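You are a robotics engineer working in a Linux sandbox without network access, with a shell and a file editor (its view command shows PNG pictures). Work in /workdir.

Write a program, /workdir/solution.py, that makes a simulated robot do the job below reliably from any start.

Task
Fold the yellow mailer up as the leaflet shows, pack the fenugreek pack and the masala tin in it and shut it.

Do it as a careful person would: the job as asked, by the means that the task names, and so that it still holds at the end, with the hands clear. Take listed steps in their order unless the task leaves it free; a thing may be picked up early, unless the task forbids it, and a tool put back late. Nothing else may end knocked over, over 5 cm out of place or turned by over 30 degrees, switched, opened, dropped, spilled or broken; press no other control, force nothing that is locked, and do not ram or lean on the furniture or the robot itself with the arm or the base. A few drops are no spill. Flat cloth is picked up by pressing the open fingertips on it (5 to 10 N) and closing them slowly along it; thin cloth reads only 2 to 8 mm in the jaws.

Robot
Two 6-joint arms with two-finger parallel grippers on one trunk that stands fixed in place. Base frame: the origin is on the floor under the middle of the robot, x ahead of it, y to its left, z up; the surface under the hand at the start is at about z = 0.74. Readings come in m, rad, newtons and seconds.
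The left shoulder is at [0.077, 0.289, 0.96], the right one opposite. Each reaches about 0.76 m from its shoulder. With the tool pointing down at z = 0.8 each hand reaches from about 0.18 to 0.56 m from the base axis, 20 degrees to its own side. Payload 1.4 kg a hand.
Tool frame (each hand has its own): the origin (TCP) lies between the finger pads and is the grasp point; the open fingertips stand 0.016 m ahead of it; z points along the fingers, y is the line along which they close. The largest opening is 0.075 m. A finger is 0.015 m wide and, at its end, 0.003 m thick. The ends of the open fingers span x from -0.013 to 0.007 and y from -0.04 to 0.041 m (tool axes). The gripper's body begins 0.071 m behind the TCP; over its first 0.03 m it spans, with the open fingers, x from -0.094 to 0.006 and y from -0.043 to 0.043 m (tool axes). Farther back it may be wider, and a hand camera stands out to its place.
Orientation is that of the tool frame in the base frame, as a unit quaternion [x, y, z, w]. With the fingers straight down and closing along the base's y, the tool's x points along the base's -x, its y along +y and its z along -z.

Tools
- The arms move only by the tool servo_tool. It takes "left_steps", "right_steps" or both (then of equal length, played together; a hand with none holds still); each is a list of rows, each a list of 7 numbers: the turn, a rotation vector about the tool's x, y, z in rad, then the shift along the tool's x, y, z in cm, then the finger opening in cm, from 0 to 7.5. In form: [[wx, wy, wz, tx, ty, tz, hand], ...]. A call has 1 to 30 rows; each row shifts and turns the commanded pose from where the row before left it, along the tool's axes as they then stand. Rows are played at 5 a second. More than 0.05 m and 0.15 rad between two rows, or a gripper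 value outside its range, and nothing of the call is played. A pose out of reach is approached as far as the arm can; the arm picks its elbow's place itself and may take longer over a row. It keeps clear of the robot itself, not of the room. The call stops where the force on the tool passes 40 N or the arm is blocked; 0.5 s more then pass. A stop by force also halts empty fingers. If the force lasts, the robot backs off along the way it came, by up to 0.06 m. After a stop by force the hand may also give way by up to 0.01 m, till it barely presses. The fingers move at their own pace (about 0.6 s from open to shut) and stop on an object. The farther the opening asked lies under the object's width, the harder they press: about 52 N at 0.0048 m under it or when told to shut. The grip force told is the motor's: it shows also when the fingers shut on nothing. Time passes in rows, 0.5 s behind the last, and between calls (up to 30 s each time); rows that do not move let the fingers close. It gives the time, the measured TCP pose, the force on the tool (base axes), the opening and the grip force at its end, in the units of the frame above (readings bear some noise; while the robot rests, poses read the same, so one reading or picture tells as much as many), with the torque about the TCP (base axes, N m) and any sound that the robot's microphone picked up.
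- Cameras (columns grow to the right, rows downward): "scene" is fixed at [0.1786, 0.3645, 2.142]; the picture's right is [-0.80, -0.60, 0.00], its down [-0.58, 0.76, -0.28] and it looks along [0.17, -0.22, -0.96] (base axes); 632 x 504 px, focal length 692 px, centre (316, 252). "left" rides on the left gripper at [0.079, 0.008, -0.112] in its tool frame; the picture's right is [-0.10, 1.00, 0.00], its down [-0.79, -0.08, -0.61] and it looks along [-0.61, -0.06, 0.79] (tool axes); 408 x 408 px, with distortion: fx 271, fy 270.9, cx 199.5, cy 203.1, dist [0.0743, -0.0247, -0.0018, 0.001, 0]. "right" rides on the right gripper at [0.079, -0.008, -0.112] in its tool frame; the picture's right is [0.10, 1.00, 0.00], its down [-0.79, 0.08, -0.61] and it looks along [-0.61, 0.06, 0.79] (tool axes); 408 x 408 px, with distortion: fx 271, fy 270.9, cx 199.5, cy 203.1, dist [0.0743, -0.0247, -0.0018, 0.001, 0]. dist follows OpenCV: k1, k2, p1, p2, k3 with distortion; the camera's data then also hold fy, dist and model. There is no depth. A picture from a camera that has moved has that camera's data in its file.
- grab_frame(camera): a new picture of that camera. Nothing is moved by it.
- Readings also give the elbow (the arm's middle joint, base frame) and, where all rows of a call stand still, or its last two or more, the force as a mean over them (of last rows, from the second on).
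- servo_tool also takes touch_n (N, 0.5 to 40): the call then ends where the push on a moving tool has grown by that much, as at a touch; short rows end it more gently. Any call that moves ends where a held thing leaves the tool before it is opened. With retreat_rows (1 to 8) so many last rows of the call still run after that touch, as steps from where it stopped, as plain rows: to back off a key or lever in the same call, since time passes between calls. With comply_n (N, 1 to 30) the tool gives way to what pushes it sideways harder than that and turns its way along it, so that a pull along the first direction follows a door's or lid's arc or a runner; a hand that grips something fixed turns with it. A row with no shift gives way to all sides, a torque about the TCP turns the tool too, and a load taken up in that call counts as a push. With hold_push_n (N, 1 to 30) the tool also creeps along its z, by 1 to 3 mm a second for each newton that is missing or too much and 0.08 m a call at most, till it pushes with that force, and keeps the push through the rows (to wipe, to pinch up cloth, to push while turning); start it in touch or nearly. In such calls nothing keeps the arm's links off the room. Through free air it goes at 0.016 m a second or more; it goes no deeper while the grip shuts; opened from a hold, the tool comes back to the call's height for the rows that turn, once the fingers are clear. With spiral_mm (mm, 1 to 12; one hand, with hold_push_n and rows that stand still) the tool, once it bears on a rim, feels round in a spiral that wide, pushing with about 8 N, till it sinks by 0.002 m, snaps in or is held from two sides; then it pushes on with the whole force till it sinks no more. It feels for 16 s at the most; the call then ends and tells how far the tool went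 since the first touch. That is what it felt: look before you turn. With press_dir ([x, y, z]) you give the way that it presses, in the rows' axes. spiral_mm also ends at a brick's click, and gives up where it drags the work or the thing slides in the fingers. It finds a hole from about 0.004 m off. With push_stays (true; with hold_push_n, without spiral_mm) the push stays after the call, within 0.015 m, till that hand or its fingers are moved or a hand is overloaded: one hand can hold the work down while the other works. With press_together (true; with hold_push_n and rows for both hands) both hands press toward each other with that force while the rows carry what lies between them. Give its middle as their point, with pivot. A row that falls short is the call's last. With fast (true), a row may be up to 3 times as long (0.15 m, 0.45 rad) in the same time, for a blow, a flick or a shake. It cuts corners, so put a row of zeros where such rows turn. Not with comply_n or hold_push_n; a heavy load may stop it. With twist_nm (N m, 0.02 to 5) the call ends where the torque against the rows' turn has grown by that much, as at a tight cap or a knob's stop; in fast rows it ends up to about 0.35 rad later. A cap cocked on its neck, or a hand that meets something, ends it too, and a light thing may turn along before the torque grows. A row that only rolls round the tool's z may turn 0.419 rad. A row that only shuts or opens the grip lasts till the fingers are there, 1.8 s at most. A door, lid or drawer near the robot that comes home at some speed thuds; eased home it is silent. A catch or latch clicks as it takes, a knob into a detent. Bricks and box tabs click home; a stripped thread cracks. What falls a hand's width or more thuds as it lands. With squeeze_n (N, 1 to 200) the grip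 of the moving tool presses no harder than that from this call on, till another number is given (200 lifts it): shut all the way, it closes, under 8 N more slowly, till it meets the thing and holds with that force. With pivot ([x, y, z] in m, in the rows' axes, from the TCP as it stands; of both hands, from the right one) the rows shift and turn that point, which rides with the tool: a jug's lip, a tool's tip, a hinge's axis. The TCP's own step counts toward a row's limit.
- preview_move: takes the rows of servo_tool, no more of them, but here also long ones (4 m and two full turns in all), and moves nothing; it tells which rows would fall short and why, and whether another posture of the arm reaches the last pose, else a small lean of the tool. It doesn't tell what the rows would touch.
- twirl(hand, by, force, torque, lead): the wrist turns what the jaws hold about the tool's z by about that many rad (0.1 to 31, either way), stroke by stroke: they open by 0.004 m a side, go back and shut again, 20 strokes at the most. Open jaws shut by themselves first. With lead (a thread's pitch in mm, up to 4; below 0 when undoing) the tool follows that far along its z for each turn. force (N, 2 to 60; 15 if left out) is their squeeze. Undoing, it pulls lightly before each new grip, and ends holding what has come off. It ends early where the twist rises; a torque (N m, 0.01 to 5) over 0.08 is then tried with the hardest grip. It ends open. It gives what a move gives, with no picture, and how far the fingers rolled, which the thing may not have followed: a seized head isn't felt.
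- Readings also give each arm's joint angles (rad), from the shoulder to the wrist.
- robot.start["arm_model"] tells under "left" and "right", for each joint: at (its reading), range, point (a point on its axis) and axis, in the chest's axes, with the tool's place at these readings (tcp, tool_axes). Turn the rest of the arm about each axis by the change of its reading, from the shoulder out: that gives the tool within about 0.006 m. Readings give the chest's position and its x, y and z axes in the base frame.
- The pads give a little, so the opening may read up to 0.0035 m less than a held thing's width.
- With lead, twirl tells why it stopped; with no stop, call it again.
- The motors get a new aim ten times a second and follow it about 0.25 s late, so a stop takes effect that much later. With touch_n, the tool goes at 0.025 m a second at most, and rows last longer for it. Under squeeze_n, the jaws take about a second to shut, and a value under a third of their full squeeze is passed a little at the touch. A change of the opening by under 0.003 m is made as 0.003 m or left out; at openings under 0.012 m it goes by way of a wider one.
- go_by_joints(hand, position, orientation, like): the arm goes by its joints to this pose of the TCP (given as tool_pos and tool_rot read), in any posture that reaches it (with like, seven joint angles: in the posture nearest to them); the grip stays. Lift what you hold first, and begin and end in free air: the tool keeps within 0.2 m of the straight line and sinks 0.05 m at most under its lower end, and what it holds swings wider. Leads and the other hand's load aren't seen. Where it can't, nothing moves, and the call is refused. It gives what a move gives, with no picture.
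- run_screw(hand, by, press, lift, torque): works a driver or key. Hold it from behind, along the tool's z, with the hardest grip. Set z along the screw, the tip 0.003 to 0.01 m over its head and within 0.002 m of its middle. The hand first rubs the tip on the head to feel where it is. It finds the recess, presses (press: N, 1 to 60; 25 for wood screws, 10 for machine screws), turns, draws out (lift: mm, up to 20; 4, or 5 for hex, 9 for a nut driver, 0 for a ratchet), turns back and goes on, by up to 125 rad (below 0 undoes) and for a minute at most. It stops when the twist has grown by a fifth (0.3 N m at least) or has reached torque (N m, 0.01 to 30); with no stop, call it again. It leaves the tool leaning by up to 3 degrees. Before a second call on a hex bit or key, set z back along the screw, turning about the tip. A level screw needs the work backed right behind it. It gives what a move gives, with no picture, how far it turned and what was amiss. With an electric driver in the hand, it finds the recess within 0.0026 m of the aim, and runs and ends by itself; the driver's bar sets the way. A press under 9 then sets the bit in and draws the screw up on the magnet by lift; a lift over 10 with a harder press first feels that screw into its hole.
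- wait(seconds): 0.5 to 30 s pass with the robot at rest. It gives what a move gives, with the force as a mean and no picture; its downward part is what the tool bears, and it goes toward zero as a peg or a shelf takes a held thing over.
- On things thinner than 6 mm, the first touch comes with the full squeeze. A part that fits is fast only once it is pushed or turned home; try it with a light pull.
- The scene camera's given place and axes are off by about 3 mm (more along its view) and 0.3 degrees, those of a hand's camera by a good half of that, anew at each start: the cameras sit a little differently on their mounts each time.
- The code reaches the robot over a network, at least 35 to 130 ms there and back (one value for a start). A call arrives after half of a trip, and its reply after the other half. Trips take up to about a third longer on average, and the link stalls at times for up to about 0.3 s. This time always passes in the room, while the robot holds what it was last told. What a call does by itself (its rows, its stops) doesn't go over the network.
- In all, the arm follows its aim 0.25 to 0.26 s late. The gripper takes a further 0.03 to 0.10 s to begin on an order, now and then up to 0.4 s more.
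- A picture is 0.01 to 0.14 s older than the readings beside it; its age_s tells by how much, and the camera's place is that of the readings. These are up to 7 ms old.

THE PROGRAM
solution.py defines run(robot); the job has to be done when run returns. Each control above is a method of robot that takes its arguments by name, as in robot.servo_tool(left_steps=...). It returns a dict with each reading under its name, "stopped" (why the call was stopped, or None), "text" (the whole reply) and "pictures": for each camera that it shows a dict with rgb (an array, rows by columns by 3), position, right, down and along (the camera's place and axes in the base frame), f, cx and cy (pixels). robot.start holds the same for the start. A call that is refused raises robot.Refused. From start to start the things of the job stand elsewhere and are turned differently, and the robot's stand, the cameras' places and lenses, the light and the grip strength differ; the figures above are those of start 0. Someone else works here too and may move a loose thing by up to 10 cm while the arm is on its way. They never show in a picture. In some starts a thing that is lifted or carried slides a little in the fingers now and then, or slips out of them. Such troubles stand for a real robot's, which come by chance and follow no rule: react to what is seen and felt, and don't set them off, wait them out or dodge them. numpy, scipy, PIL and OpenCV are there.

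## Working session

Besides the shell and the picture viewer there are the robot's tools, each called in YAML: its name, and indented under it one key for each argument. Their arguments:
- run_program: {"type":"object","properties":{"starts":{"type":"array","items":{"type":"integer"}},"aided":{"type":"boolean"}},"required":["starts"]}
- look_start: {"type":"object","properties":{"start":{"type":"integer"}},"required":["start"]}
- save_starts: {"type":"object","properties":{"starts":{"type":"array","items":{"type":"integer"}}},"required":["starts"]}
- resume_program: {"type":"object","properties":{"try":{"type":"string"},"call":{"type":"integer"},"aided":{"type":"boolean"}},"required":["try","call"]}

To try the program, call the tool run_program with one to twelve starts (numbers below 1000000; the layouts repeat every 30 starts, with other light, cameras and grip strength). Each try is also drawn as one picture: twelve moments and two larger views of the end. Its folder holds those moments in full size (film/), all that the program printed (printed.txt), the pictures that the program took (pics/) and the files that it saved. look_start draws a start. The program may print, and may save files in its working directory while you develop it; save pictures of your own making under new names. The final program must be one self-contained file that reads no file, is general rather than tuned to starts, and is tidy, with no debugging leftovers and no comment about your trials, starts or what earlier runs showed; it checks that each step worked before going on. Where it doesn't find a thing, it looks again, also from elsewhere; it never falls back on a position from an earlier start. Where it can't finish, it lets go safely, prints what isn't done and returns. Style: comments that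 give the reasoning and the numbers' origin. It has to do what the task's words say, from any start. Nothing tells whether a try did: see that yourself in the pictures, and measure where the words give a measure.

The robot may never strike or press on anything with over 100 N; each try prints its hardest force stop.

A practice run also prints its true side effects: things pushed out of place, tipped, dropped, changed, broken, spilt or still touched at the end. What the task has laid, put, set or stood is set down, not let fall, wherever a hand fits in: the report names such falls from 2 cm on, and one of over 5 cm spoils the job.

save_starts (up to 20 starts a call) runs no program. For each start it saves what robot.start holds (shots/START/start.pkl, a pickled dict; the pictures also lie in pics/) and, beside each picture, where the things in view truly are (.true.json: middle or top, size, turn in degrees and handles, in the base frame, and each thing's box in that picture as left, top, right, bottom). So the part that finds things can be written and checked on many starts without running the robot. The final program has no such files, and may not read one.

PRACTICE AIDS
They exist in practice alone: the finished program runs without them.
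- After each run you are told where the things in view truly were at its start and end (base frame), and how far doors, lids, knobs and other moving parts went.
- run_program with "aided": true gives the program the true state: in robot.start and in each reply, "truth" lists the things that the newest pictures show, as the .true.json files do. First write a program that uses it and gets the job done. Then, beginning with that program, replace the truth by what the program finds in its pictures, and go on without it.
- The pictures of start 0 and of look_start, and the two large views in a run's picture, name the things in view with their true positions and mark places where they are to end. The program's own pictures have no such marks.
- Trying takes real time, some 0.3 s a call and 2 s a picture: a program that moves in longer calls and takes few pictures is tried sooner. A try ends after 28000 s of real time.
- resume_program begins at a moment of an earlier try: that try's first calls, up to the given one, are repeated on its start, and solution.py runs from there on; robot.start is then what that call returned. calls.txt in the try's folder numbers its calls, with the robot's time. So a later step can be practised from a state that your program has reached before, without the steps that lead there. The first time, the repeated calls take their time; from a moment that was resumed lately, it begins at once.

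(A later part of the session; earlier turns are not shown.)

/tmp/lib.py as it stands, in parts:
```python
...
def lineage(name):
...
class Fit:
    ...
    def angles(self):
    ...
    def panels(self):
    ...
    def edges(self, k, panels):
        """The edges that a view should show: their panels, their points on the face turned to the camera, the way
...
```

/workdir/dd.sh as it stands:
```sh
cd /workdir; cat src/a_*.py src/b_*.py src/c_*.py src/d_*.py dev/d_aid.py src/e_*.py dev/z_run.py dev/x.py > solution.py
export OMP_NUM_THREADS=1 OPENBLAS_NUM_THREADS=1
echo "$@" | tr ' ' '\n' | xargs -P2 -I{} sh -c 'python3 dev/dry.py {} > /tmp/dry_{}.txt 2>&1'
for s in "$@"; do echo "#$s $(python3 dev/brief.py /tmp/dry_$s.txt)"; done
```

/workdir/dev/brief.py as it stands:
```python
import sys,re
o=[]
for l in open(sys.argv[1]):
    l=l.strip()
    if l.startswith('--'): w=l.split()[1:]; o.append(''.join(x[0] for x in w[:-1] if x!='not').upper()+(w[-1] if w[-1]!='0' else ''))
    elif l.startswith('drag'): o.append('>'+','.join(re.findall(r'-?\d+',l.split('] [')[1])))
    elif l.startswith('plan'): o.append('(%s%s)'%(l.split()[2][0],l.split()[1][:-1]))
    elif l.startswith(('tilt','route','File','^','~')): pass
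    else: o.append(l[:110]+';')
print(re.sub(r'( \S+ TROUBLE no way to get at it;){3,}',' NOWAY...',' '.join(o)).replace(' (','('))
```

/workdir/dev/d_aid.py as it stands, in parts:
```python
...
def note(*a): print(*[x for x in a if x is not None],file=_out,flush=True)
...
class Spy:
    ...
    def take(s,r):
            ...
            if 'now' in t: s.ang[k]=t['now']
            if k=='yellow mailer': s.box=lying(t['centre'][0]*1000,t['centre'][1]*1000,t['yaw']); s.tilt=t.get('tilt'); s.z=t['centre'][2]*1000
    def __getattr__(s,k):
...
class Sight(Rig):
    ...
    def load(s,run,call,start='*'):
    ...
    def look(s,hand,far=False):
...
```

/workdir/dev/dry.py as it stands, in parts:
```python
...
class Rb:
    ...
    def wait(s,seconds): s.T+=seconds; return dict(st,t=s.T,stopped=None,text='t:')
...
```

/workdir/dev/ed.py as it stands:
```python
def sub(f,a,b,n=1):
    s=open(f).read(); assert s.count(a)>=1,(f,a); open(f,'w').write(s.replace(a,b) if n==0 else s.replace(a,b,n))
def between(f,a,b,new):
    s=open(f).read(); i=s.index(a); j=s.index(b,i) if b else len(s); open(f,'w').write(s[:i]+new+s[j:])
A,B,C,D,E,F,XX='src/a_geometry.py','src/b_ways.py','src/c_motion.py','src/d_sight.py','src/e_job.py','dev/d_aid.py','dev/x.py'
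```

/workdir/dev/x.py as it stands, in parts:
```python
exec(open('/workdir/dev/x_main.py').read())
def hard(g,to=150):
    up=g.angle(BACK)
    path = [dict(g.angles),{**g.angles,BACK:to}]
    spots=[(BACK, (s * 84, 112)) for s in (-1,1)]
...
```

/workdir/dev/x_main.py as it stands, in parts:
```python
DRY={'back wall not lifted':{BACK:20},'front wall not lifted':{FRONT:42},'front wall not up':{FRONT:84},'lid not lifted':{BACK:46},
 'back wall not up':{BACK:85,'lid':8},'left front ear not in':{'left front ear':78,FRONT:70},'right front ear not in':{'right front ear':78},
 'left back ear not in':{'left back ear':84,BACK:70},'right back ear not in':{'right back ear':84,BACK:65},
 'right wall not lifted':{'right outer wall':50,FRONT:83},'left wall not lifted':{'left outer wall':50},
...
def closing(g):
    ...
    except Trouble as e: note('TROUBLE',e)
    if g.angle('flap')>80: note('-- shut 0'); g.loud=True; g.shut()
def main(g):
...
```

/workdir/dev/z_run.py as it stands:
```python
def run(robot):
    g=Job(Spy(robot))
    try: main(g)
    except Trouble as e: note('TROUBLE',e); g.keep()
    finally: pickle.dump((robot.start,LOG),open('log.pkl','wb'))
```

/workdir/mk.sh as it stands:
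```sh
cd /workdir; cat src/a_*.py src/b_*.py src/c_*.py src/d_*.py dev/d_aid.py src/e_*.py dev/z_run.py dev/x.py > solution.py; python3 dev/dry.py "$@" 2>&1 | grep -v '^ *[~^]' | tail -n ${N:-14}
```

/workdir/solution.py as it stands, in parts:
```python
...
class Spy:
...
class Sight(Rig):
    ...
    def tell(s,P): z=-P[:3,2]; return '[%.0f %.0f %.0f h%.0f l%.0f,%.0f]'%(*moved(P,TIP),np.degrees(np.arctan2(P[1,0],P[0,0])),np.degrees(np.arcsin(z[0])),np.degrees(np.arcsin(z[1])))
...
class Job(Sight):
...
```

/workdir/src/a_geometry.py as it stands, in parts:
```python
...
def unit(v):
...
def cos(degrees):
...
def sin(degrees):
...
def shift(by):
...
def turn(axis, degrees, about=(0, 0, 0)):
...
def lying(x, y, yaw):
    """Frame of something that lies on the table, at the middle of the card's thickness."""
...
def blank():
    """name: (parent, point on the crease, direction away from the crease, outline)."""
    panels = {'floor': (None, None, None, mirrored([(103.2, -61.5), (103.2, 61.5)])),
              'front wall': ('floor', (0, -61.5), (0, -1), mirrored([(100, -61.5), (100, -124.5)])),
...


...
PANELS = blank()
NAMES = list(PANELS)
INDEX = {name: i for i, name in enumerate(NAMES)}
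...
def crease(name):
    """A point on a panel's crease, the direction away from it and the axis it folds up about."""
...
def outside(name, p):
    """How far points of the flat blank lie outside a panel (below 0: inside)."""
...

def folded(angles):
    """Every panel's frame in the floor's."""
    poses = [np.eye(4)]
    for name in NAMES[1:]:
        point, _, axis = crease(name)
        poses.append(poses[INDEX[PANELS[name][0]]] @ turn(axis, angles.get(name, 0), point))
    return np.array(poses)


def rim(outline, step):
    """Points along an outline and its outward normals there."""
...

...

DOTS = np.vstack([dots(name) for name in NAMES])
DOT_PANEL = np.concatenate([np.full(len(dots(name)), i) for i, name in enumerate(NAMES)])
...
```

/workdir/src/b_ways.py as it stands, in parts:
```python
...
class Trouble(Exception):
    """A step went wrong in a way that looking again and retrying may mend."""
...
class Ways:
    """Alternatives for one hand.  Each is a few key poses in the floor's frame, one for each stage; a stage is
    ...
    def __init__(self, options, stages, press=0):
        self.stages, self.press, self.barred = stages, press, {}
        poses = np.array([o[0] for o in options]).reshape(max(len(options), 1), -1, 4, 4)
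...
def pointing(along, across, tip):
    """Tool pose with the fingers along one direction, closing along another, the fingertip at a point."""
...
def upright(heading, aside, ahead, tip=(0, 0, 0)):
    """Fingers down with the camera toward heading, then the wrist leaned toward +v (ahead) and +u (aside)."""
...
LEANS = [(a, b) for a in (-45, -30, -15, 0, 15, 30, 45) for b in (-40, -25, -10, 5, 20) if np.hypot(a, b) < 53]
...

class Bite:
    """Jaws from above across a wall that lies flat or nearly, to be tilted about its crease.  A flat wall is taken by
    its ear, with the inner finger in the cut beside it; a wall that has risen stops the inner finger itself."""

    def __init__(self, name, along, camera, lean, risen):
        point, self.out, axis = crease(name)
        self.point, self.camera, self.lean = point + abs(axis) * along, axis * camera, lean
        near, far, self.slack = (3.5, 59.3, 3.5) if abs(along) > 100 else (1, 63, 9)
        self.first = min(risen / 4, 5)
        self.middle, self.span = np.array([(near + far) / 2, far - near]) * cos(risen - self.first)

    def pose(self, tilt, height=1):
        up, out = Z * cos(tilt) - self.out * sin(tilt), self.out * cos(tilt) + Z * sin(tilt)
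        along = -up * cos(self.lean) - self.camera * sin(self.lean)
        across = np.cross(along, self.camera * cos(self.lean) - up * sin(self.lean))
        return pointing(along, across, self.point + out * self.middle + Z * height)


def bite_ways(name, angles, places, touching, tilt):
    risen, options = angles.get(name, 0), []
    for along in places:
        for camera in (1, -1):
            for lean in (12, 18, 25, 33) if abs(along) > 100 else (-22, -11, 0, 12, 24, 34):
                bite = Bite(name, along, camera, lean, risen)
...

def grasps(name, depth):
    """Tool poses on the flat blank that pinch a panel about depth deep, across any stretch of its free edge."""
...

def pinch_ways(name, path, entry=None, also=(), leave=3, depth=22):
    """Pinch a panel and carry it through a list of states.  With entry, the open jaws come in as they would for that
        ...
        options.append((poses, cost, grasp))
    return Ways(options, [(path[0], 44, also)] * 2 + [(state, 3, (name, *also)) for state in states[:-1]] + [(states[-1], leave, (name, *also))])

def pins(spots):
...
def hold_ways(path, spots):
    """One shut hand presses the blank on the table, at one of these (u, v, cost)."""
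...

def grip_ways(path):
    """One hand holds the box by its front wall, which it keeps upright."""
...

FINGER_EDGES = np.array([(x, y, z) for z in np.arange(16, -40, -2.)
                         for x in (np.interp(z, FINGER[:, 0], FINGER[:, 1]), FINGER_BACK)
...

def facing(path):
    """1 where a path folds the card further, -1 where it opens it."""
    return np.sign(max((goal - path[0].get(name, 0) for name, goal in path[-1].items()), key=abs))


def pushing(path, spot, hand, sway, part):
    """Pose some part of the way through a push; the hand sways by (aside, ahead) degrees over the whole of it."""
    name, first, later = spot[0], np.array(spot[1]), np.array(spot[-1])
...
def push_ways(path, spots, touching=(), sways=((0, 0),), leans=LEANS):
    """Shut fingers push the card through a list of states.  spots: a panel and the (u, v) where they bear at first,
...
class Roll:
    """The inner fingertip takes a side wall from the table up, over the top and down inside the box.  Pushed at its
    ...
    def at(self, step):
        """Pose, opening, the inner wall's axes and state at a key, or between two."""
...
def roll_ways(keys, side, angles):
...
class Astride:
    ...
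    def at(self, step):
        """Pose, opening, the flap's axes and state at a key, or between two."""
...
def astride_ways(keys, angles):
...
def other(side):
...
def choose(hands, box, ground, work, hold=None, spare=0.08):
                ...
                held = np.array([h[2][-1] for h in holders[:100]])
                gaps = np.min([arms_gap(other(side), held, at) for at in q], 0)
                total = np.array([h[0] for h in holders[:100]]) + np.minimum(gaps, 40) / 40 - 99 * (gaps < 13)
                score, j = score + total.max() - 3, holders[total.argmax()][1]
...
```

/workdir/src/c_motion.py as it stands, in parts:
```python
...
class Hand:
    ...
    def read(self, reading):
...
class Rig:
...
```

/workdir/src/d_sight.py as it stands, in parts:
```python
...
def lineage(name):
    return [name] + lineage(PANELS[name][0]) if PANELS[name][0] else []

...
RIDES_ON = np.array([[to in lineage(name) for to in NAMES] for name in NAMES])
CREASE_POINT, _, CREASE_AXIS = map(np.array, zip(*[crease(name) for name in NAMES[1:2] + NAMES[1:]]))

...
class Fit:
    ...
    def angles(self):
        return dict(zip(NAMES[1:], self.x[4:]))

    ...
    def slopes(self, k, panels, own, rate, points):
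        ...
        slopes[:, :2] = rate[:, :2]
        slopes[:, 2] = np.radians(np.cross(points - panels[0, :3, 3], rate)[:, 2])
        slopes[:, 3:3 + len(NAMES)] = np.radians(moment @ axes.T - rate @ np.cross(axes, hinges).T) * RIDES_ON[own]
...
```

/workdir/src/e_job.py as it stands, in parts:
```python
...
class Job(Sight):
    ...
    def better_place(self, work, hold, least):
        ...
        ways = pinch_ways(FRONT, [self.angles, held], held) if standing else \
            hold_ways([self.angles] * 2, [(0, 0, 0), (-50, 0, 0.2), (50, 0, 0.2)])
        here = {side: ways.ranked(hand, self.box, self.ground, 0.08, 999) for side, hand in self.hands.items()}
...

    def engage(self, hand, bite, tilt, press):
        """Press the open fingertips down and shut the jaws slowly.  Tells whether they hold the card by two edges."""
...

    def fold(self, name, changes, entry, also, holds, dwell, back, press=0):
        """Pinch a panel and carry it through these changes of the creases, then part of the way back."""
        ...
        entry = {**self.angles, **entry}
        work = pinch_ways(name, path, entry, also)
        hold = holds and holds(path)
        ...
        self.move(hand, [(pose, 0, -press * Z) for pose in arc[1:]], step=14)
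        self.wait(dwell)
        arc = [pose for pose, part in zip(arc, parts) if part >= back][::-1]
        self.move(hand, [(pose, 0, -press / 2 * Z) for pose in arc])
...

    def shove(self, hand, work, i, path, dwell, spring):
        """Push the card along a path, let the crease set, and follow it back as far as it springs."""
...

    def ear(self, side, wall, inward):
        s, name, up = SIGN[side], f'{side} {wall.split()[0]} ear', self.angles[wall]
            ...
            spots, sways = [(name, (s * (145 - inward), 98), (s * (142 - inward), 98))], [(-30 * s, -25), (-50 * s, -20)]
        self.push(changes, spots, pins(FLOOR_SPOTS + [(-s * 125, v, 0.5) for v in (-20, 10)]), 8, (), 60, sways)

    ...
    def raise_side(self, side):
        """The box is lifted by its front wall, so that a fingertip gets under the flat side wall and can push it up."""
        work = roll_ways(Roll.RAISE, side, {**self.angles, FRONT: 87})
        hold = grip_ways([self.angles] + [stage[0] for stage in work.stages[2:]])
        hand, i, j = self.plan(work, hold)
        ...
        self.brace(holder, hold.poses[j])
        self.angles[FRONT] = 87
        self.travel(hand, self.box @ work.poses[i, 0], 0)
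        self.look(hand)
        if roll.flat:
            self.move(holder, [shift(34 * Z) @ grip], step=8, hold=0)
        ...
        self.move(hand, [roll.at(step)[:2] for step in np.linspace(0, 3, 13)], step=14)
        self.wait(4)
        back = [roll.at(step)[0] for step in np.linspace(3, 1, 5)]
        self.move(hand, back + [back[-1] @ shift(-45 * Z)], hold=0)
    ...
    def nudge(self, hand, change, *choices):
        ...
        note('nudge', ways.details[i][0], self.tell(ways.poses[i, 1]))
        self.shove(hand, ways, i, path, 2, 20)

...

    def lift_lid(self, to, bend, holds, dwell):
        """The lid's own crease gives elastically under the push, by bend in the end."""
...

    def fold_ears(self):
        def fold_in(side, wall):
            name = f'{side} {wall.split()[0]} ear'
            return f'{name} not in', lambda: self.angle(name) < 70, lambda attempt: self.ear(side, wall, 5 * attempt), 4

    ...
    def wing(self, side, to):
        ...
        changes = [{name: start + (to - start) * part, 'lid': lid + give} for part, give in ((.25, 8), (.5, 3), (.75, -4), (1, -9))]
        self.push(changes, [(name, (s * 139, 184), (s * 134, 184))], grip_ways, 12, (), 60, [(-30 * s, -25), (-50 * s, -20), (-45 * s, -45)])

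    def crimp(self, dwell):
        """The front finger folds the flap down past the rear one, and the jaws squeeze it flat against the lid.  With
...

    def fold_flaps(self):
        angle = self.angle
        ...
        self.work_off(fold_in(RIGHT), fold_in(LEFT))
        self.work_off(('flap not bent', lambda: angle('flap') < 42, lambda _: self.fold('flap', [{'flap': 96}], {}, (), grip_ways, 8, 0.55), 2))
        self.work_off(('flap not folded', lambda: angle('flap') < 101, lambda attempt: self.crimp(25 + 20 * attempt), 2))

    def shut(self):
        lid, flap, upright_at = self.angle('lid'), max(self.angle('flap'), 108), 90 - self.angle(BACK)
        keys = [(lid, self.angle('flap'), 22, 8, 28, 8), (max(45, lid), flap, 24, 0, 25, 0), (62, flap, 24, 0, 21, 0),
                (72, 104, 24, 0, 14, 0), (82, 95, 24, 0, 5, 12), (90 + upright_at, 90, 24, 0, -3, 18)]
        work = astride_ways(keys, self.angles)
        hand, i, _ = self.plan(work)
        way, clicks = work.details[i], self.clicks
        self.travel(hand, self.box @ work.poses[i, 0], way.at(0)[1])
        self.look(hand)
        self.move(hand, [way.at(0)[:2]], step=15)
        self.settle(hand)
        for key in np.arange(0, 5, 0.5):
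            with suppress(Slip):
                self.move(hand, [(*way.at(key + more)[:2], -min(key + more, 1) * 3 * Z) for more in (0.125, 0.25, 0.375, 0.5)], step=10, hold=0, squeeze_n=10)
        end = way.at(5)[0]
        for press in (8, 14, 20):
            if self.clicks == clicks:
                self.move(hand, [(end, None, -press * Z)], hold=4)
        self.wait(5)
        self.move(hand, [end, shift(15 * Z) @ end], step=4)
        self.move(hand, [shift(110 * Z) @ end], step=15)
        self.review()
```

```bash
cd /workdir; cp -r src /tmp/src_1000; python3 - <<'E'
exec(open('/workdir/dev/ed.py').read())
# floor as a pseudo-crease
sub(A,"'floor': (None, None, None, mirrored","'floor': (None, (0, 61.5), (0, -1), mirrored")
between(A,"def folded(angles):","def rim(",'''def folded(angles):
    """Every panel's frame in the box's."""
    poses = []
    for name in NAMES:
        point, _, axis = crease(name)
        poses.append((poses[INDEX[PANELS[name][0]]] if poses else np.eye(4)) @ turn(axis, angles.get(name, 0), point))
    return np.array(poses)


''')
sub(D,"return [name] + lineage(PANELS[name][0]) if PANELS[name][0] else []","return [name] + lineage(PANELS[name][0]) if name else []")
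sub(D,"for name in NAMES[1:2] + NAMES[1:]]","for name in NAMES]")
sub(D,"dict(zip(NAMES[1:], self.x[4:]))","dict(zip(NAMES, self.x[3:]))")
sub(D,"np.cross(points - panels[0, :3, 3], rate)","np.cross(points - lying(*self.x[:3])[:3, 3], rate)")
between(B,"def facing(path):","def pushing(",'''def facing(path):
    """1 where a path folds the card further, -1 where it opens it or tips it on its back."""
    name = max(path[-1], key=lambda name: abs(path[-1][name] - path[0].get(name, 0)))
    return -1 if name == 'floor' or path[-1][name] < path[0].get(name, 0) else 1


''')
between(B,"class Bite:","def grasps(",'''class Bite:
    """Jaws from above across an ear of the back wall, to tilt it about the wall's crease.  The inner finger goes
    into the cut between ear and side wall."""
    MIDDLE, SPAN = 31.4, 55.8

    def __init__(self, along, camera, lean):
        self.along, self.camera, self.lean = along, X * camera, lean

    def pose(self, tilt, height=1):
        up, out = Z * cos(tilt) - Y * sin(tilt), Y * cos(tilt) + Z * sin(tilt)
        along = -up * cos(self.lean) - self.camera * sin(self.lean)
        across = np.cross(along, self.camera * cos(self.lean) - up * sin(self.lean))
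        return pointing(along, across, (self.along, 61.5, height) + out * self.MIDDLE)


def bite_ways(angles, tilt):
    touching = ('back wall', 'lid', 'left back ear', 'right back ear', 'left wing', 'right wing')
    bites = [Bite(along, camera, lean) for along in (-118, 118) for camera in (1, -1) for lean in (12, 18, 25, 33)]
    options = [([bite.pose(angle) for angle in (0, tilt / 2, tilt)], abs(bite.lean - 16) / 80, bite) for bite in bites]
    return Ways(options, [(angles, 75, touching)] + [({**angles, 'back wall': angle}, Bite.SPAN, touching) for angle in (tilt / 2, tilt)], 20)


''')
sub(B,"if normal @ along < -0.7 and outside(name, tip) < -12 and \\","if normal @ along < -0.7 and outside(name, tip) < -12 and abs(tip[0]) < 68 and \\")
between(B,"def grip_ways(","FINGER_EDGES =",'''def grip_ways(path, upright_at=87):
    """One hand holds the box by its front wall, which it keeps upright."""
    first, *rest = [{**state, 'front wall': upright_at} for state in path]
    return pinch_ways('front wall', [path[0], *rest], first, leave=30)


''')
# job
between(E,"    def engage(self","    def fold(self",'''    def engage(self, hand, down, press):
        """Press the open fingertips down and shut the jaws slowly.  Tells whether they hold the ear by two edges."""
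        self.move(hand, [down, (down, None, -3 * Z)], hold=1)
        self.move(hand, [(down, None, -press * part * Z) for part in (0.5, 1)], hold=1)
        widths = np.arange(Bite.SPAN - 8, max(hand.width - 2, Bite.SPAN), 3)[::-1]
        self.move(hand, [(down, width, -press * Z) for width in widths], hold=2, squeeze_n=28)
        return hand.width > Bite.SPAN - 3.5

    def bite(self):
        tilts = {tilt: bite_ways(self.angles, tilt) for tilt in (62, 52, 42)}
        self.plan(tilts[42])
        most = next((tilt for tilt in (62, 52) if (choose(self.hands, self.box, self.ground, tilts[tilt]) or [-9])[0] > 0.9), 42)
        hand, i, _ = self.plan(tilts[most], drags=0)
        bite = tilts[most].details[i]
        self.travel(hand, self.box @ bite.pose(0, 28), 75)
        for tilt, press in ((-0.5, 18), (1.5, 22), (-2, 18), (0.5, 24)):
            self.look(hand)
            self.move(hand, [(bite.pose(tilt, 9), 75)], step=20)
            self.settle(hand)
            try:
                held = self.engage(hand, bite.pose(tilt), press)
            except Trouble as trouble:
                note(trouble)
                held = self.engage(hand, bite.pose(tilt), 13)
            note(' engaged', tilt, '%.1f' % hand.width)
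            if held:
                with suppress(Slip):
                    self.move(hand, [(bite.pose(tilt), None, -15 * Z) for tilt in np.linspace(0, most, 7)[1:]], swing=0.045, hold=0, squeeze_n=28)
                note(' levered', most, '%.1f' % hand.width)
                if hand.width > Bite.SPAN - 5:
                    break
            # The inner finger may stick in the cut: the outer one, now on top of the card, levers it out.
            self.move(hand, [(bite.pose(0), Bite.SPAN - 10, -6 * Z), (bite.pose(-9, 4), None, -10 * Z), bite.pose(-9, 8), (bite.pose(0, 28), 75)], hold=0)
        else:
            raise Trouble('the jaws got no hold')
        self.wait(2)
        back = bite.pose(most - 24)
        self.move(hand, [(back, None, -6 * Z)], swing=0.07, hold=0, squeeze_n=28)
        self.move(hand, [back, (back, hand.width + 4)], hold=2)
        self.move(hand, [back @ shift(-14 * Z), (bite.pose(most - 30, 45), 75)], hold=0)
        self.review()

''')
between(E,"    def shove(self","    def ear(self",'''    def shove(self, hand, work, i, path, spring, force=0):
        """Push the card along a path and follow it back as far as it springs.  The force, which the arm would not
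        give by itself, grows from a fourth on the way to the whole at the end."""
        self.travel(hand, self.box @ work.poses[i, 0], 0)
        self.look(hand)
        self.move(hand, [work.poses[i, 1]], step=15, hold=0)
        span = max(abs(goal - path[0].get(name, 0)) for name, goal in path[-1].items())
        parts = np.linspace(0, 1, int(span / 8) + 2)
        arc = [pushing(path, *work.details[i], part) for part in parts]
        normals = [folded(between(path, part))[INDEX[work.details[i][0][0]], :3, 2] for part in parts]
        self.move(hand, [(pose, 0, force * min(part, 0.25) * normal) for pose, part, normal in zip(arc, parts, normals)], step=14)
        self.move(hand, [(arc[-1], 0, force * part * unit(normals[-1] - 0.3 * Z)) for part in np.minimum(np.arange(0.25, 2, 0.1), 1)])
        back = [pose for pose, part in zip(arc, parts) if (1 - part) * span < spring + 15][::-1]
        self.move(hand, back + [back[-1] @ shift(-45 * Z)], hold=0)

    def push(self, changes, spots, holds, touching=(), spring=65, sways=((0, 0),), leans=LEANS, force=0):
        path = [dict(self.angles)] + [{**self.angles, **change} for change in changes]
        work, hold = push_ways(path, spots, touching, sways, leans), holds and holds(path)
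        hand, i, j = self.plan(work, hold)
        holder = self.hands[other(hand.side)]
        if hold:
            self.brace(holder, hold.poses[j])
        self.shove(hand, work, i, path, spring, force)
        if hold:
            self.unbrace(holder)
        self.review()

''')
sub(E,"for v in (-20, 10)]), 8, (), 60, sways)","for v in (-20, 10)]), (), 60, sways)")
sub(E,"self.shove(hand, ways, i, path, 2, 20)","self.shove(hand, ways, i, path, 20)")
sub(E,"grip_ways, 12, (), 60,","grip_ways, (), 60,")
sub(E,"def fold(self, name, changes, entry, also, holds, dwell, back, press=0):","def fold(self, name, changes, entry, holds, back, press=0):")
sub(E,"pinch_ways(name, path, entry, also)","pinch_ways(name, path, entry)")
sub(E,"        self.wait(dwell)\n        arc = [pose for","        self.wait(4)\n        arc = [pose for")
sub(E,"[{'flap': 96}], {}, (), grip_ways, 8, 0.55)","[{'flap': 96}], {}, grip_ways, 0.55)")
sub(B,"def pinch_ways(name, path, entry=None, also=(), leave=3, depth=22):","def pinch_ways(name, path, entry=None, leave=3, depth=22):")
sub(B,"[(path[0], 44, also)] * 2 + [(state, 3, (name, *also)) for state in states[:-1]] + [(states[-1], leave, (name, *also))]","[(path[0], 44, ())] * 2 + [(state, 3, [name]) for state in states[:-1]] + [(states[-1], leave, [name])]")
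sub(E,"work = roll_ways(Roll.RAISE, side, {**self.angles, FRONT: 87})\n        hold = grip_ways([self.angles] + [stage[0] for stage in work.stages[2:]])","work = roll_ways(Roll.RAISE, side, {**self.angles, FRONT: 81})\n        hold = grip_ways([self.angles] + [stage[0] for stage in work.stages[2:]], 81)")
sub(E,"        self.angles[FRONT] = 87\n        self.travel(hand, self.box @ work.poses[i, 0], 0)\n        self.look(hand)\n        if roll.flat","        self.angles[FRONT] = 81\n        self.travel(hand, self.box @ work.poses[i, 0], 0)\n        self.look(hand)\n        if roll.flat")
sub(E,"        self.wait(4)\n        back = [roll.at","        self.wait(2)\n        back = [roll.at")
between(E,"    def lift_lid(self","    def fold_ears",'''    def tip(self):
        """The two halves of the blank balance each other about the back wall's crease, so a light touch on that wall
        lays it down and puts the front wall up in the air, where the jaws can get at it."""
        spots = [(BACK, (u, 108)) for u in (-70, 0, 70)] + [('lid', (u, 160)) for u in (-60, 60)]
        self.push([{'floor': self.angle(BACK)}], spots, None, (BACK, 'lid'), -10)

    def raise_front(self, to):
        slope = self.angle('floor', FRONT)
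        steep = max(slope, min(slope + 42, 80))
        floor = np.degrees(np.arcsin(np.clip(sin(self.angle('floor')) - 51 / 123 * (sin(steep) - sin(slope)), 0, 1)))
        self.fold(FRONT, [{'floor': 0, FRONT: 88}, {'floor': 0, FRONT: to}], {'floor': floor, FRONT: steep - floor}, None, 0.5, 8)

    def lift_lid(self, to, holds):
        """The lid's own crease gives elastically under the push, by 16 degrees in the end."""
        self.push([{BACK: (self.angle(BACK) + to) / 2, 'lid': 8}, {BACK: to, 'lid': 16}], LID_SPOTS, pins(holds),
                  (BACK, 'lid'), 0.45 * to, [(0, 0), (0, -20), (0, -40)], SIDEWAYS)

    def crease_back(self):
        self.push([{BACK: 150}], [(BACK, (u, 112)) for u in (-82, 82)], pins(WALL_SPOTS), (BACK, 'lid', 'left back ear', 'right back ear'),
                  60, [(0, 0), (0, -20), (0, -40)], SIDEWAYS, 22)

    def raise_walls(self):
        angle = self.angle
        self.work_off(
            ('back wall not lifted', lambda: angle(BACK) < 15 and angle(FRONT) < 36, lambda _: self.bite(), 8),
            ('blank not tipped', lambda: angle(BACK) >= 15 and angle('floor') < 8 and angle(FRONT) < 36, lambda _: self.tip(), 5),
            ('front wall not up', lambda: (angle('floor') >= 8 or angle(FRONT) >= 36) and angle(FRONT) < 76,
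             lambda attempt: self.raise_front(140 + attempt), 5))
        self.work_off(('lid not lifted', lambda: angle(BACK) < 64, lambda _: self.lift_lid(136, WALL_SPOTS), 5),
                      ('back wall not up', lambda: 64 <= angle(BACK) < 84, lambda _: self.crease_back(), 3))

''')
sub(E,"lambda: self.angle(name) < 70, lambda attempt: self.ear","lambda: self.angle(name) < 74, lambda attempt: self.ear")
between(E,"    def crimp(self","    def fold_flaps",'')
between(E,"        self.work_off(('flap not folded'",None,'''
    def shut(self):
        """Jaws astride the ridge squeeze the flap past the right angle and keep it so, till its end is inside the
        front wall.  Springing back against that wall, it holds the lid shut."""
        lid, flap, level = self.angle('lid'), self.angle('flap'), 180 - self.angle(BACK)
        keys = [(lid, flap, -44 * cos(flap) - 8, 12, 44, 8), (lid, max(flap, 90), 0, 12, 43, 0), (lid, max(flap, 108), 15, 4, 41, 0),
                (lid, 125, 28, 0, 40, 0), (max(lid, 45), 125, 26, 0, 38, 0), (68, 122, 24, 0, 34, 0), (75, 104, 24, 0, 16, 0),
                (83, 95, 24, 0, 5, 12), (level, 90, 24, 0, -3, 18)]
        work = astride_ways(keys, self.angles)
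        hold = grip_ways([stage[0] for stage in work.stages[:5]])
        hand, i, j = self.plan(work, hold)
        holder, way = self.hands[other(hand.side)], work.details[i]
        self.brace(holder, hold.poses[j])
        self.travel(hand, self.box @ work.poses[i, 0], way.at(0)[1])
        self.look(hand)
        self.move(hand, [way.at(0)[:2]], step=15)
        self.settle(hand)
        self.insist(hand, way, 0, 3, 12, squeeze_n=30)
        self.angles = way.at(3)[3]
        self.unbrace(holder)
        self.perch(holder, [self.box], shun=hand.roughly(self.box @ work.poses[i, 4:])[0])
        for key in np.arange(3, 8, 0.5):
            with suppress(Slip):
                self.move(hand, [(*way.at(key + more)[:2], -min(key + more - 3, 1) * 4 * Z) for more in (0.125, 0.25, 0.375, 0.5)], step=10, hold=0, squeeze_n=30)
        end = way.at(8)[0]
        for press in (8, 14, 20):
            self.move(hand, [(end, None, -press * Z)], hold=4)
        self.wait(5)
        self.move(hand, [end, shift(15 * Z) @ end], step=4)
        self.move(hand, [shift(110 * Z) @ end], step=15)
        self.review()
''')
sub(F,"s.box=lying(t['centre'][0]*1000,t['centre'][1]*1000,t['yaw']); s.tilt=t.get('tilt'); s.z=t['centre'][2]*1000",
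 "s.tilt=t.get('tilt'); s.z=t['centre'][2]*1000; fl=s.ang['floor']=(s.tilt or 0)*((s.tilt or 0)>6); s.box=lying(t['centre'][0]*1000,t['centre'][1]*1000,t['yaw'])@shift((0,-61.5*(1-cos(fl)),0))")
sub('dev/x_main.py',"DRY={'back wall not lifted':{BACK:20},'front wall not lifted':{FRONT:42},'front wall not up':{FRONT:84},'lid not lifted':{BACK:46},\n 'back wall not up':{BACK:85,'lid':8}","DRY={'back wall not lifted':{BACK:26},'blank not tipped':{'floor':26},'front wall not up':{FRONT:83,'floor':0},'lid not lifted':{BACK:74},\n 'back wall not up':{BACK:88,'lid':2,'left back ear':-13,'right back ear':-13}")
sub('dev/x_main.py',"if g.angle('flap')>80:","if g.angle('flap')>40:")
sub('dev/x_main.py',"{'left back ear':84,BACK:70}","{'left back ear':82,BACK:76}");sub('dev/x_main.py',"{'right back ear':84,BACK:65}","{'right back ear':84,BACK:75}")
open(XX,'w').write("""exec(open('/workdir/dev/x_main.py').read())
def resumed(g):
    g.load(81,655,0); g.verbose=True; closing(g)
""")
E
RES=1 N=30 sh mk.sh 0; sh dd.sh 1 9
```

```text
-- flap not bent 0
drag [ 376.  205. -106.] [ 460.  280. -105.]
plan 0.50 right room 6 [-40 -64 79 h-2 l-30,-3] [63 33 217 h33 l75,-3]
-- shut 0
drag [ 460.  280. -105.] [460. 200. -95.]
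plan 0.25 left room 14 [90 -64 76 h3 l45,-2] [0 25 211 h-4 l-20,-11]
dry ok 153 s sim, 16 s cpu
#1 Traceback(most recent call last):; try: G['main'](g); ok='dry ok'; hand, i, j = self.plan(work, hold); raise Trouble('no way to get at it'); <run_path>.Trouble: no way to get at it; ; BWL(l1.9)(l1.9) engaged -0.5 53.8; levered 62 53.8; BT(l1.9) FWU(l0.8) LL >400,200,-115(r1.2) BWU(r0.9) LFEI(l1.4) LBEI >380,160,-105(l0.2) RFEI >400,160,-85(r1.6) RBEI(r-0.3) RWL(r1.8) LWL(l1.8) RWL(r-0.0) nudge('flap',(68, 265)) [68 127 194 h-66 l75,-0]; LWL >400,160,-95(l1.1) nudge('left wing',(-134, 195)) [-134 59 134 h0 l-0,-10]; FPP >380,160,-125(r1.1) holds 54.0; MTP(r1.5) holds 54.0; RWF >380,160,-135(r0.8) LWF >360,160,-105(l1.3) FB >480,200,-125(r1.0) S TROUBLE no way to get at it 861 s sim, 110 s cpu;
#9 ifted', lambda: angle(BACK) < 15 and angle(FRONT) < 36, lambda _: self.bite(), 8),;('blank not tipped', lambda: angle(BACK) >= 15 and angle('floor') < 8 and angle(FRONT) < 36, lambda _: self.ti;('front wall not up', lambda:(angle('floor') >= 8 or angle(FRONT) >= 36) and angle(FRONT) < 76,; lambda attempt: self.raise_front(140 + attempt), 5)); raise Trouble(due[0][0]); <run_path>.Trouble: front wall not up; ; BWL(l1.9)(l1.8) engaged -0.5 53.8; levered 62 53.8; BT(r2.0) NOWAY... TROUBLE front wall not up 105 s sim, 9 s cpu;
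```

```bash
cd /workdir; python3 - <<'E'
exec(open('/workdir/dev/ed.py').read())
sub(B,"self.stages, self.press, self.barred = stages, press, {}","self.stages, self.press, self.barred, self.helped = stages, press, {}, len(stages)")
sub(B,"for at in q], 0)\n                total","for at in q[:work.helped]], 0)\n                total")
sub(E,"        hold = grip_ways([stage[0] for stage in work.stages[:5]])\n","        work.helped = 5\n        hold = grip_ways([stage[0] for stage in work.stages[:work.helped]])\n")
sub(E,"hold_ways([self.angles] * 2, [(0, 0, 0), (-50, 0, 0.2), (50, 0, 0.2)])","hold_ways([self.angles] * 2, [(u, 95 * (self.angle('floor') > 8), abs(u) / 250) for u in (-50, 0, 50)])")
E
sh dd.sh 1 9; cat dev/brief.py
```

```text
#1 BWL(l1.9)(l1.9) engaged -0.5 53.8; levered 62 53.8; BT(l1.9) FWU(l0.8) LL >400,200,-115(r1.2) BWU(r0.9) LFEI(l1.4) LBEI >380,160,-105(l0.2) RFEI >400,160,-85(r1.6) RBEI(r-0.3) RWL(r1.8) LWL(l1.8) RWL(r-0.0) nudge('flap',(68, 265)) [68 127 194 h-66 l75,-0]; LWL >400,160,-95(l1.1) nudge('left wing',(-134, 195)) [-134 59 134 h0 l-0,-10]; FPP >380,160,-125(r1.1) holds 54.0; MTP(r1.5) holds 54.0; RWF >380,160,-135(r0.8) LWF >360,160,-105(l1.3) FB >480,200,-125(r1.0) S >400,120,-125(r1.2) dry ok 950 s sim, 116 s cpu;
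#9 ifted', lambda: angle(BACK) < 15 and angle(FRONT) < 36, lambda _: self.bite(), 8),;('blank not tipped', lambda: angle(BACK) >= 15 and angle('floor') < 8 and angle(FRONT) < 36, lambda _: self.ti;('front wall not up', lambda:(angle('floor') >= 8 or angle(FRONT) >= 36) and angle(FRONT) < 76,; lambda attempt: self.raise_front(140 + attempt), 5)); raise Trouble(due[0][0]); <run_path>.Trouble: front wall not up; ; BWL(l1.9)(l1.8) engaged -0.5 53.8; levered 62 53.8; BT(r2.0) NOWAY... TROUBLE front wall not up 105 s sim, 10 s cpu;
import sys,re
o=[]
for l in open(sys.argv[1]):
    l=l.strip()
    if l.startswith('--'): w=l.split()[1:]; o.append(''.join(x[0] for x in w[:-1] if x!='not').upper()+(w[-1] if w[-1]!='0' else ''))
    elif l.startswith('drag'): o.append('>'+','.join(re.findall(r'-?\d+',l.split('] [')[1])))
    elif l.startswith('plan'): o.append('(%s%s)'%(l.split()[2][0],l.split()[1][:-1]))
    elif l.startswith(('tilt','route','File','^','~')): pass
    else: o.append(l[:110]+';')
print(re.sub(r'( \S+ TROUBLE no way to get at it;){3,}',' NOWAY...',' '.join(o)).replace(' (','('))
```

resume_program:
  try: "081_start0"
  call: 655
  aided: true

```text
start 0: the program ran to its end; ended at 1651 s after 30 calls; force stops 0; side effects: none; picture: runs/087_start0/film.png
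truly, at the start (base frame, m): yellow mailer middle [0.398, 0.166, 0.741], turned -63.0 degrees; fenugreek pack middle [0.498, -0.222, 0.758], turned -40.0 degrees; yellow mailer inside top [0.402, 0.168, 0.743], turned -63.0 degrees; masala tin middle [0.438, -0.294, 0.758], turned -40.0 degrees; yellow mailer front wall middle [0.316, 0.124, 0.741], turned to 0.0 degrees (shut 90.0, open 0.0); yellow mailer right front ear middle [0.374, 0.011, 0.741], turned to -0.0 degrees (shut 90.0, open 0.0); yellow mailer left front ear middle [0.259, 0.238, 0.741], turned to -0.0 degrees (shut 90.0, open 0.0); yellow mailer right outer wall middle [0.459, 0.046, 0.741], turned to 0.0 degrees (shut 90.0, open 0.0); yellow mailer left outer wall middle [0.338, 0.287, 0.741], turned to 0.0 degrees (shut 90.0, open 0.0); yellow mailer back wall middle [0.482, 0.208, 0.741], turned to -0.0 degrees (shut 90.0, open 0.0); yellow mailer right wall top middle [0.475, 0.015, 0.741], turned to 0.0 degrees (shut 90.0, open 0.0); yellow mailer left wall top middle [0.322, 0.318, 0.741], turned to 0.0 degrees (shut 90.0, open 0.0); yellow mailer right inner wall middle [0.491, -0.016, 0.741], turned to 0.0 degrees (shut 90.0, open 0.0); yellow mailer right back ear middle [0.538, 0.094, 0.741], turned to 0.0 degrees (shut 90.0, open 0.0); yellow mailer left inner wall middle [0.306, 0.348, 0.741], turned to 0.0 degrees (shut 90.0, open 0.0); yellow mailer left back ear middle [0.423, 0.321, 0.741], turned to 0.0 degrees (shut 90.0, open 0.0)
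truly, at the end (base frame, m): yellow mailer middle [0.456, 0.281, 0.742], turned -105.0 degrees; fenugreek pack middle [0.448, 0.283, 0.752], turned 72.0 degrees; yellow mailer inside top [0.46, 0.28, 0.743], turned -105.0 degrees; masala tin middle [0.45, 0.287, 0.77], turned 75.0 degrees; yellow mailer right lid wing middle [0.454, 0.183, 0.857], turned to 83.0 degrees (shut 90.0, open 0.0); yellow mailer right wall top middle [0.431, 0.184, 0.805], turned to 87.7 degrees (shut 90.0, open 0.0); yellow mailer tuck flap middle [0.46, 0.28, 0.931], turned to 51.7 degrees (shut 90.0, open 0.0); yellow mailer front wall middle [0.396, 0.297, 0.773], turned to 89.2 degrees (shut 90.0, open 0.0); yellow mailer left wall top middle [0.482, 0.378, 0.804], turned to 94.9 degrees (shut 90.0, open 0.0); yellow mailer left lid wing middle [0.503, 0.366, 0.857], turned to 84.5 degrees (shut 90.0, open 0.0); yellow mailer right outer wall middle [0.43, 0.181, 0.773], turned to 89.6 degrees (shut 90.0, open 0.0); yellow mailer right inner wall middle [0.432, 0.188, 0.774], turned to 91.6 degrees (shut 90.0, open 0.0); yellow mailer left outer wall middle [0.483, 0.381, 0.773], turned to 89.6 degrees (shut 90.0, open 0.0); yellow mailer left inner wall middle [0.481, 0.374, 0.773], turned to 85.4 degrees (shut 90.0, open 0.0); yellow mailer lid middle [0.501, 0.269, 0.862], turned to 16.1 degrees (shut 90.0, open 0.0); yellow mailer back wall middle [0.516, 0.265, 0.773], turned to 89.4 degrees (shut 90.0, open 0.0)
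truly, parts that move: yellow mailer front wall turns from 90 (shut) to 0 (open) degrees: 0 at the start, 0 to 91.2 on the way, 89.2 at the end; yellow mailer right front ear turns from 90 (shut) to 0 (open) degrees: -0 at the start, -0 to 89.5 on the way, 89.5 at the end; yellow mailer left front ear turns from 90 (shut) to 0 (open) degrees: -0 at the start, -0 to 89.5 on the way, 89.5 at the end; yellow mailer right outer wall turns from 90 (shut) to 0 (open) degrees: 0 at the start, 0 to 89.6 on the way, 89.6 at the end; yellow mailer left outer wall turns from 90 (shut) to 0 (open) degrees: 0 at the start, 0 to 89.9 on the way, 89.6 at the end; yellow mailer back wall turns from 90 (shut) to 0 (open) degrees: -0 at the start, -0 to 89.6 on the way, 89.4 at the end; yellow mailer right wall top turns from 90 (shut) to 0 (open) degrees: 0 at the start, 0 to 87.8 on the way, 87.7 at the end; yellow mailer left wall top turns from 90 (shut) to 0 (open) degrees: 0 at the start, 0 to 95 on the way, 94.9 at the end
```

```bash
cd /workdir; grep -vE "settle|look|item seen" runs/087_start0/out.txt | cut -c1-130 | head -130
```

```text
-- flap not bent 0
drag [ 376.  205. -106.] [ 460.  280. -105.]
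659 l -62 -67 39 F 0 -0 1 w44 FW=89 RFE=90 LFE=90 ROW=90 LOW=90 BW=89 RWT=88 LWT=93 RIW=92 RBE=90 LIW=86 LBE=90 LLW=85 L=12 RLW=83
660 l -64 -65 38 F 1 -1 4 w3 B(-0 -2 1)
661 l -157 -7 40 F 3 -3 -0 w3 B(-94 55 1)
662 l -66 -59 87 F 1 0 -1 w27 B(1 -5 0)
667 == t=1607 [ 455.  280. -105.] B(1 -5 0)
plan 0.49 right room 6 [-40 -64 79 h-2 l-30,-3] [63 33 217 h33 l75,-3]
670 l -18 -66 47 F -2 -1 6 w44 
671 l -21 -65 45 F 0 1 17 w3 B(-2 -1 2) tilt2 FW=91 LWT=95
674 r 63 30 216 F 5 -3 -0 w43 tilt3
675 r 62 30 219 F 4 -3 1 w2 tilt2 L=9
676 r 62 1 171 F 3 -3 3 w2 FW=88 L=17 TF=90
678 r 62 4 194 F 1 -1 -0 w2 TF=52
679 r 106 -10 187 F -5 0 -3 w26 
680 l -46 -63 81 F 0 -0 -2 w26 B(1 2 -2)
685 == t=1650 [ 456.  281. -105.] B(1 2 -2)
-- shut 0
TROUBLE no way to get at it
```

```bash
cd /workdir; cat > /tmp/t2.py <<'E'
import os; os.makedirs('/tmp/w',exist_ok=True); os.chdir('/tmp/w')
import runpy,sys,pickle,glob,numpy as np
globals().update(runpy.run_path('/workdir/solution.py'))
def job(run,call,start):
    st,_=pickle.load(open('/workdir/runs/%03d_start%d/log.pkl'%(run,start),'rb'))
    class Rb: start=st; Refused=Exception
    g=Job(Spy(Rb())); g.load(run,call,start); return g
E
cat > /tmp/t3.py <<'E'
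exec(open('/tmp/t2.py').read())
g=job(87,685,0); lid,flap=16,52
keys = [(lid, flap, -44 * cos(flap) - 8, 12, 44, 8), (lid, max(flap, 90), 0, 12, 43, 0), (lid, max(flap, 108), 15, 4, 41, 0),
                (lid, 125, 28, 0, 40, 0), (max(lid, 45), 125, 26, 0, 38, 0), (68, 122, 24, 0, 34, 0), (75, 104, 24, 0, 16, 0),
                (83, 95, 24, 0, 5, 12), (91, 90, 24, 0, -3, 18)]
w=astride_ways(keys,g.angles); w.helped=5; print(len(w.poses),w.merit.max())
print([g.tell(P) for P in w.poses[w.merit.argmax()]],[round(s[1]) for s in w.stages])
h=grip_ways([s[0] for s in w.stages[:5]]); print(len(h.poses),h.merit.max())
for yaw in (-135,-115,-95,-75):
  print('yaw',yaw)
  for x in (340,380,420,460,500):
    o=[]
    for y in (0,40,80,120,160,200,240,280):
        a=choose(g.hands,lying(x,y,yaw),g.ground,w); b=a and choose(g.hands,lying(x,y,yaw),g.ground,w,h)
        o.append('%4s/%-5s'%('%.1f'%a[0] if a else '-','%.1f%s'%(b[0],b[1][0]) if b else '-'))
    print(x,' '.join(o))
E
python3 /tmp/t3.py
```

```text
40 1.0
['[0 7 233 h0 l-0,-16]', '[0 14 209 h0 l-0,-16]', '[0 16 174 h0 l-0,-14]', '[0 18 160 h0 l-0,-11]', '[0 22 149 h0 l-0,-5]', '[0 -15 121 h0 l-0,-35]', '[0 -33 88 h0 l-0,-54]', '[0 -41 85 h0 l-0,-23]', '[0 -50 76 h0 l-0,-4]', '[0 -54 65 h0 l-0,2]'] [42, 42, 57, 45, 36, 34, 32, 28, 38, 44]
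6 0.16772784573173757
yaw -135
340  1.6/-      1.6/-      1.6/-      1.6/-      1.5/-      1.5/-      1.5/-      1.5/-    
380  2.0/-      1.9/-      1.8/-      1.8/-      1.8/-      2.0/-      2.0/-      2.0/-    
420  1.9/-0.5r  2.0/-0.6r  2.0/-0.6r  2.0/-0.7r  2.0/-      2.0/-      2.0/-      2.0/-    
460  1.5/-1.1r  1.8/-1.1r  1.8/-1.1r  2.0/-1.2r  2.0/-      2.0/-      1.9/-      1.9/-    
500  1.4/-      1.4/-      1.6/-      1.7/-      1.8/-      1.8/-      1.8/-      1.8/-    
yaw -115
340  1.4/-      1.4/-      0.5/-      0.5/-      0.9/-      1.2/-      1.2/-      1.3/-    
380  1.9/-1.4r  1.9/-0.8r  1.8/-0.8r  1.5/-0.7r  1.4/-0.7r  1.5/-0.7r  1.5/-      1.8/-    
420  1.9/-0.5r  2.0/-0.5r  2.0/-0.5r  1.7/-0.5r  1.6/-0.5r  1.7/-      1.8/-      1.9/-    
460  1.6/-0.5r  1.8/-0.5r  2.0/-0.5r  2.0/-0.5r  2.0/-1.2r  2.0/-      2.0/-      2.0/-    
500  1.4/-0.5r  1.4/-0.5r  1.5/-0.5r  1.8/-1.0r  2.0/-      2.0/-      2.0/-      1.9/-    
yaw -95
340  1.5/-      1.3/-      1.4/-1.2r  1.4/-1.2r  1.4/-1.2r  1.4/-1.2r  1.2/-1.2r  0.8/-    
380  1.8/-      1.9/-0.9r  2.0/-0.5r  2.0/-0.5r  1.8/-0.5r  1.5/-0.5r  1.4/-      1.1/-    
420  1.8/-1.1r  1.8/-0.7r  2.0/-0.5r  2.0/-0.5r  2.0/-0.5r  1.8/-      1.6/-      1.5/-    
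460  1.6/-1.0r  1.7/-0.6r  1.8/-0.5r  2.0/-0.6r  2.0/-      2.0/-      1.8/-      1.7/-    
500  1.4/-0.9r  1.4/-0.6r  1.6/-1.2r  1.8/-      2.0/-      2.0/-      2.0/-      2.0/-    
yaw -75
340  1.3/-      1.6/-      1.6/-      1.6/-      1.6/-      1.6/-      1.5/-      1.2/-    
380  1.8/-      1.8/-      1.8/-      2.0/-      2.0/-0.9r  2.0/-      1.8/-      1.7/-    
420  1.7/-      1.8/-      1.8/-      1.8/-      2.0/-      2.0/-      2.0/-      1.8/-    
460  1.6/-      1.6/-0.8l  1.8/-      1.8/-      1.9/-      2.0/-      2.0/-      2.0/-    
500  1.4/-0.6l  1.6/-0.7l  1.6/-0.9l  1.8/-      1.8/-      1.8/-      1.9/-      2.0/-    
```

```bash
cd /workdir; grep -A34 'flap not folded 0' runs/082_start0/out.txt | grep -v look| cut -c1-120; grep -A50 'flap not folded 0' runs/083_start9/out.txt | grep -v look| cut -c1-120
```

```text
-- flap not folded 0
plan 2.00 left room 23 [0 13 208 h0 l-0,-16]
688 l 1 13 207 F -1 -0 1 w43 
692 settle [[-1,0,1],[-1,-1,3],[1,0,3],[-1,0,3],[1,1,3]]
693 l -2 11 195 F -1 -1 3 w53 TF=60
694 l -0 11 177 F -1 -1 4 w56 L=18 TF=82
695 l 1 19 168 F -2 -1 4 w53 B(2 13 0) L=21 TF=89
696 l -0 28 162 F 1 -5 2 w44 B(0 33 -1) L=25
697 l 1 30 157 F -1 -2 5 w38 B(2 40 -1) L=28
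698 l -1 36 156 F 1 -7 4 w28 B(1 48 0) L=31 RLW=85
699 l -2 44 158 F -1 1 6 w20 B(1 51 0) BW=91 TF=95
700 l -2 64 159 F 1 -4 5 w12 B(-1 68 0) TF=103
701 l -4 28 130 F -1 3 4 w0 B(-0 70 0) LLW=88 L=54 RLW=88 TF=60
702 l 6 -33 73 F 0 0 1 w0 B(-0 70 0) LLW=85 L=29 RLW=85 TF=59
704 l -3 12 120 F 1 -3 0 w0 B(-0 70 0)
705 l -3 -7 194 F 1 -0 -2 w70 B(-0 71 0) L=23 TF=53
709 == t=1723 [ 546.  263. -105.] B(-0 71 0)
-- flap not folded 1
plan 2.00 left room 23 [0 -6 200 h0 l-0,-24]
712 l -3 -7 198 F -2 0 2 w43 
714 l -1 -5 185 F 0 -1 2 w51 L=26 TF=58
715 l 1 -1 170 F -1 -1 3 w55 B(1 5 1) L=29 TF=75
716 l 1 5 163 F -0 -1 3 w52 B(1 15 1) L=31 TF=80
717 l -1 13 156 F 1 -5 2 w46 B(0 23 0) TF=90
718 l 0 17 153 F -1 -1 5 w37 B(0 29 1) TF=94
719 l -2 26 153 F 1 -7 4 w28 B(-1 36 0) TF=98
720 l -2 25 139 F -2 2 2 w20 B(0 60 0) LLW=88 L=49 RLW=88 TF=75
721 l -3 39 143 F 1 -4 -0 w9 B(-1 74 -2) L=48 TF=64
722 l -5 15 122 F -1 -0 2 w0 B(-1 76 -2) L=53
723 l 4 -37 65 F 0 1 2 w0 B(-1 77 -2) LLW=85 L=29 RLW=85 TF=59
726 l -4 3 113 F 2 -4 1 w0 B(-1 77 -2)
727 l -3 -18 190 F 1 3 1 w70 B(-1 77 -2) L=25 TF=56
732 == t=1804 [ 621.  244. -107.] B(-1 77 -2)
TROUBLE flap not folded
-- flap not folded 0
drag [ 455.  198. -127.] [ 380.  200. -125.]
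514 l -45 -67 37 F -0 -1 1 w44 
515 l -46 -66 37 F -0 -1 3 w2 B(-1 -2 0) RWT=78
516 l -1 -129 38 F -0 3 -2 w2 B(44 -63 2) RIW=102
517 l -53 -60 86 F 0 0 -2 w27 B(0 -2 -0)
521 == t=1222 [ 378.  201. -125.] B(0 -2 -0)
plan 1.39 left room 22 [0 54 217 h180 l-0,-2]
524 l 0 54 214 F 0 4 2 w43 
528 settle [[0,-1,3],[-1,0,2],[0,0,-2],[-1,-1,-1],[1,0,-1]]
529 l 0 46 202 F -0 1 4 w51 TF=63
530 l -2 41 185 F 1 4 4 w56 L=4 TF=84
531 l 0 44 175 F -0 2 5 w53 L=3 TF=100
532 l 1 48 168 F 1 -3 4 w47 tilt1 TF=111
533 l -1 54 161 F -0 3 4 w37 tilt3 TF=126
534 !! ['stopped in row 4 (left hand): the held thing left the tool; the commanded pose is now the measured one']
534 l -1 57 158 F -0 1 2 w27 B(-2 2 -0) tilt1 L=1 TF=137
535 l -2 65 151 F 1 3 2 w18 B(-2 7 -1) TF=158
536 !! ['stopped in row 4 (left hand): the held thing left the tool; the commanded pose is now the measured one']
536 l -2 74 150 F 0 -0 1 w10 B(-3 14 -0) TF=170
537 l -2 67 147 F 1 1 10 w6 B(-3 15 -0) L=4 TF=172
538 l 1 -5 108 F 2 -3 9 w6 B(-1 8 -1) BW=91 RLW=88 L=54
540 l -1 39 138 F -0 -2 2 w6 B(-3 20 -0) RLW=85 L=26
541 l 0 18 205 F 1 -0 -1 w70 B(-2 23 -0) TF=104
545 == t=1286 [ 398.  190. -125.] B(-2 23 -0)
-- shut 0
plan 1.80 left room 16 [0 1 154 h179 l10,4]
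548 l 3 -0 152 F 1 -0 1 w47 
552 settle [[-3,1,2],[1,0,2],[1,0,1],[1,1,1],[1,1,1]]
553 l 2 -14 138 F 0 3 0 w39 RLW=87 L=36
554 l 3 -27 123 F 1 2 2 w31 B(0 -2 -0) L=48 TF=112
555 l 3 -34 111 F 1 3 2 w30 B(0 -2 -0) L=56 TF=113
556 l 4 -39 100 F 0 2 2 w29 B(1 -3 -0) RLW=88 L=63
557 l 4 -41 90 F 1 -3 3 w26 B(1 -3 -0) L=69 TF=123
558 l 4 -43 85 F 1 -2 3 w27 B(1 -3 -0) L=73
559 l 5 -47 77 F 0 -2 1 w33 B(1 -3 -0) L=79 TF=103
560 l 5 -49 71 F -0 -2 0 w39 B(0 -4 -0) L=84
561 l 5 -50 66 F -1 -3 2 w39 B(0 -4 -0) L=88
562 l 5 -51 61 F 0 -2 2 w42 B(0 -4 -0) L=92
563 l 6 -52 59 F -1 2 9 w42 B(0 -4 -0)
564 l 8 -52 58 F -0 1 13 w42 B(0 -4 -0)
565 l 7 -53 57 F 0 -0 20 w42 B(0 -4 -0)
567 l 1 -50 81 F 0 0 -2 w42 B(0 -4 -0) L=79
568 l 0 -54 175 F -1 0 -2 w42 B(0 -4 -0) L=59
573 == t=1332 [ 395.  192. -125.] B(0 -4 -0)
```

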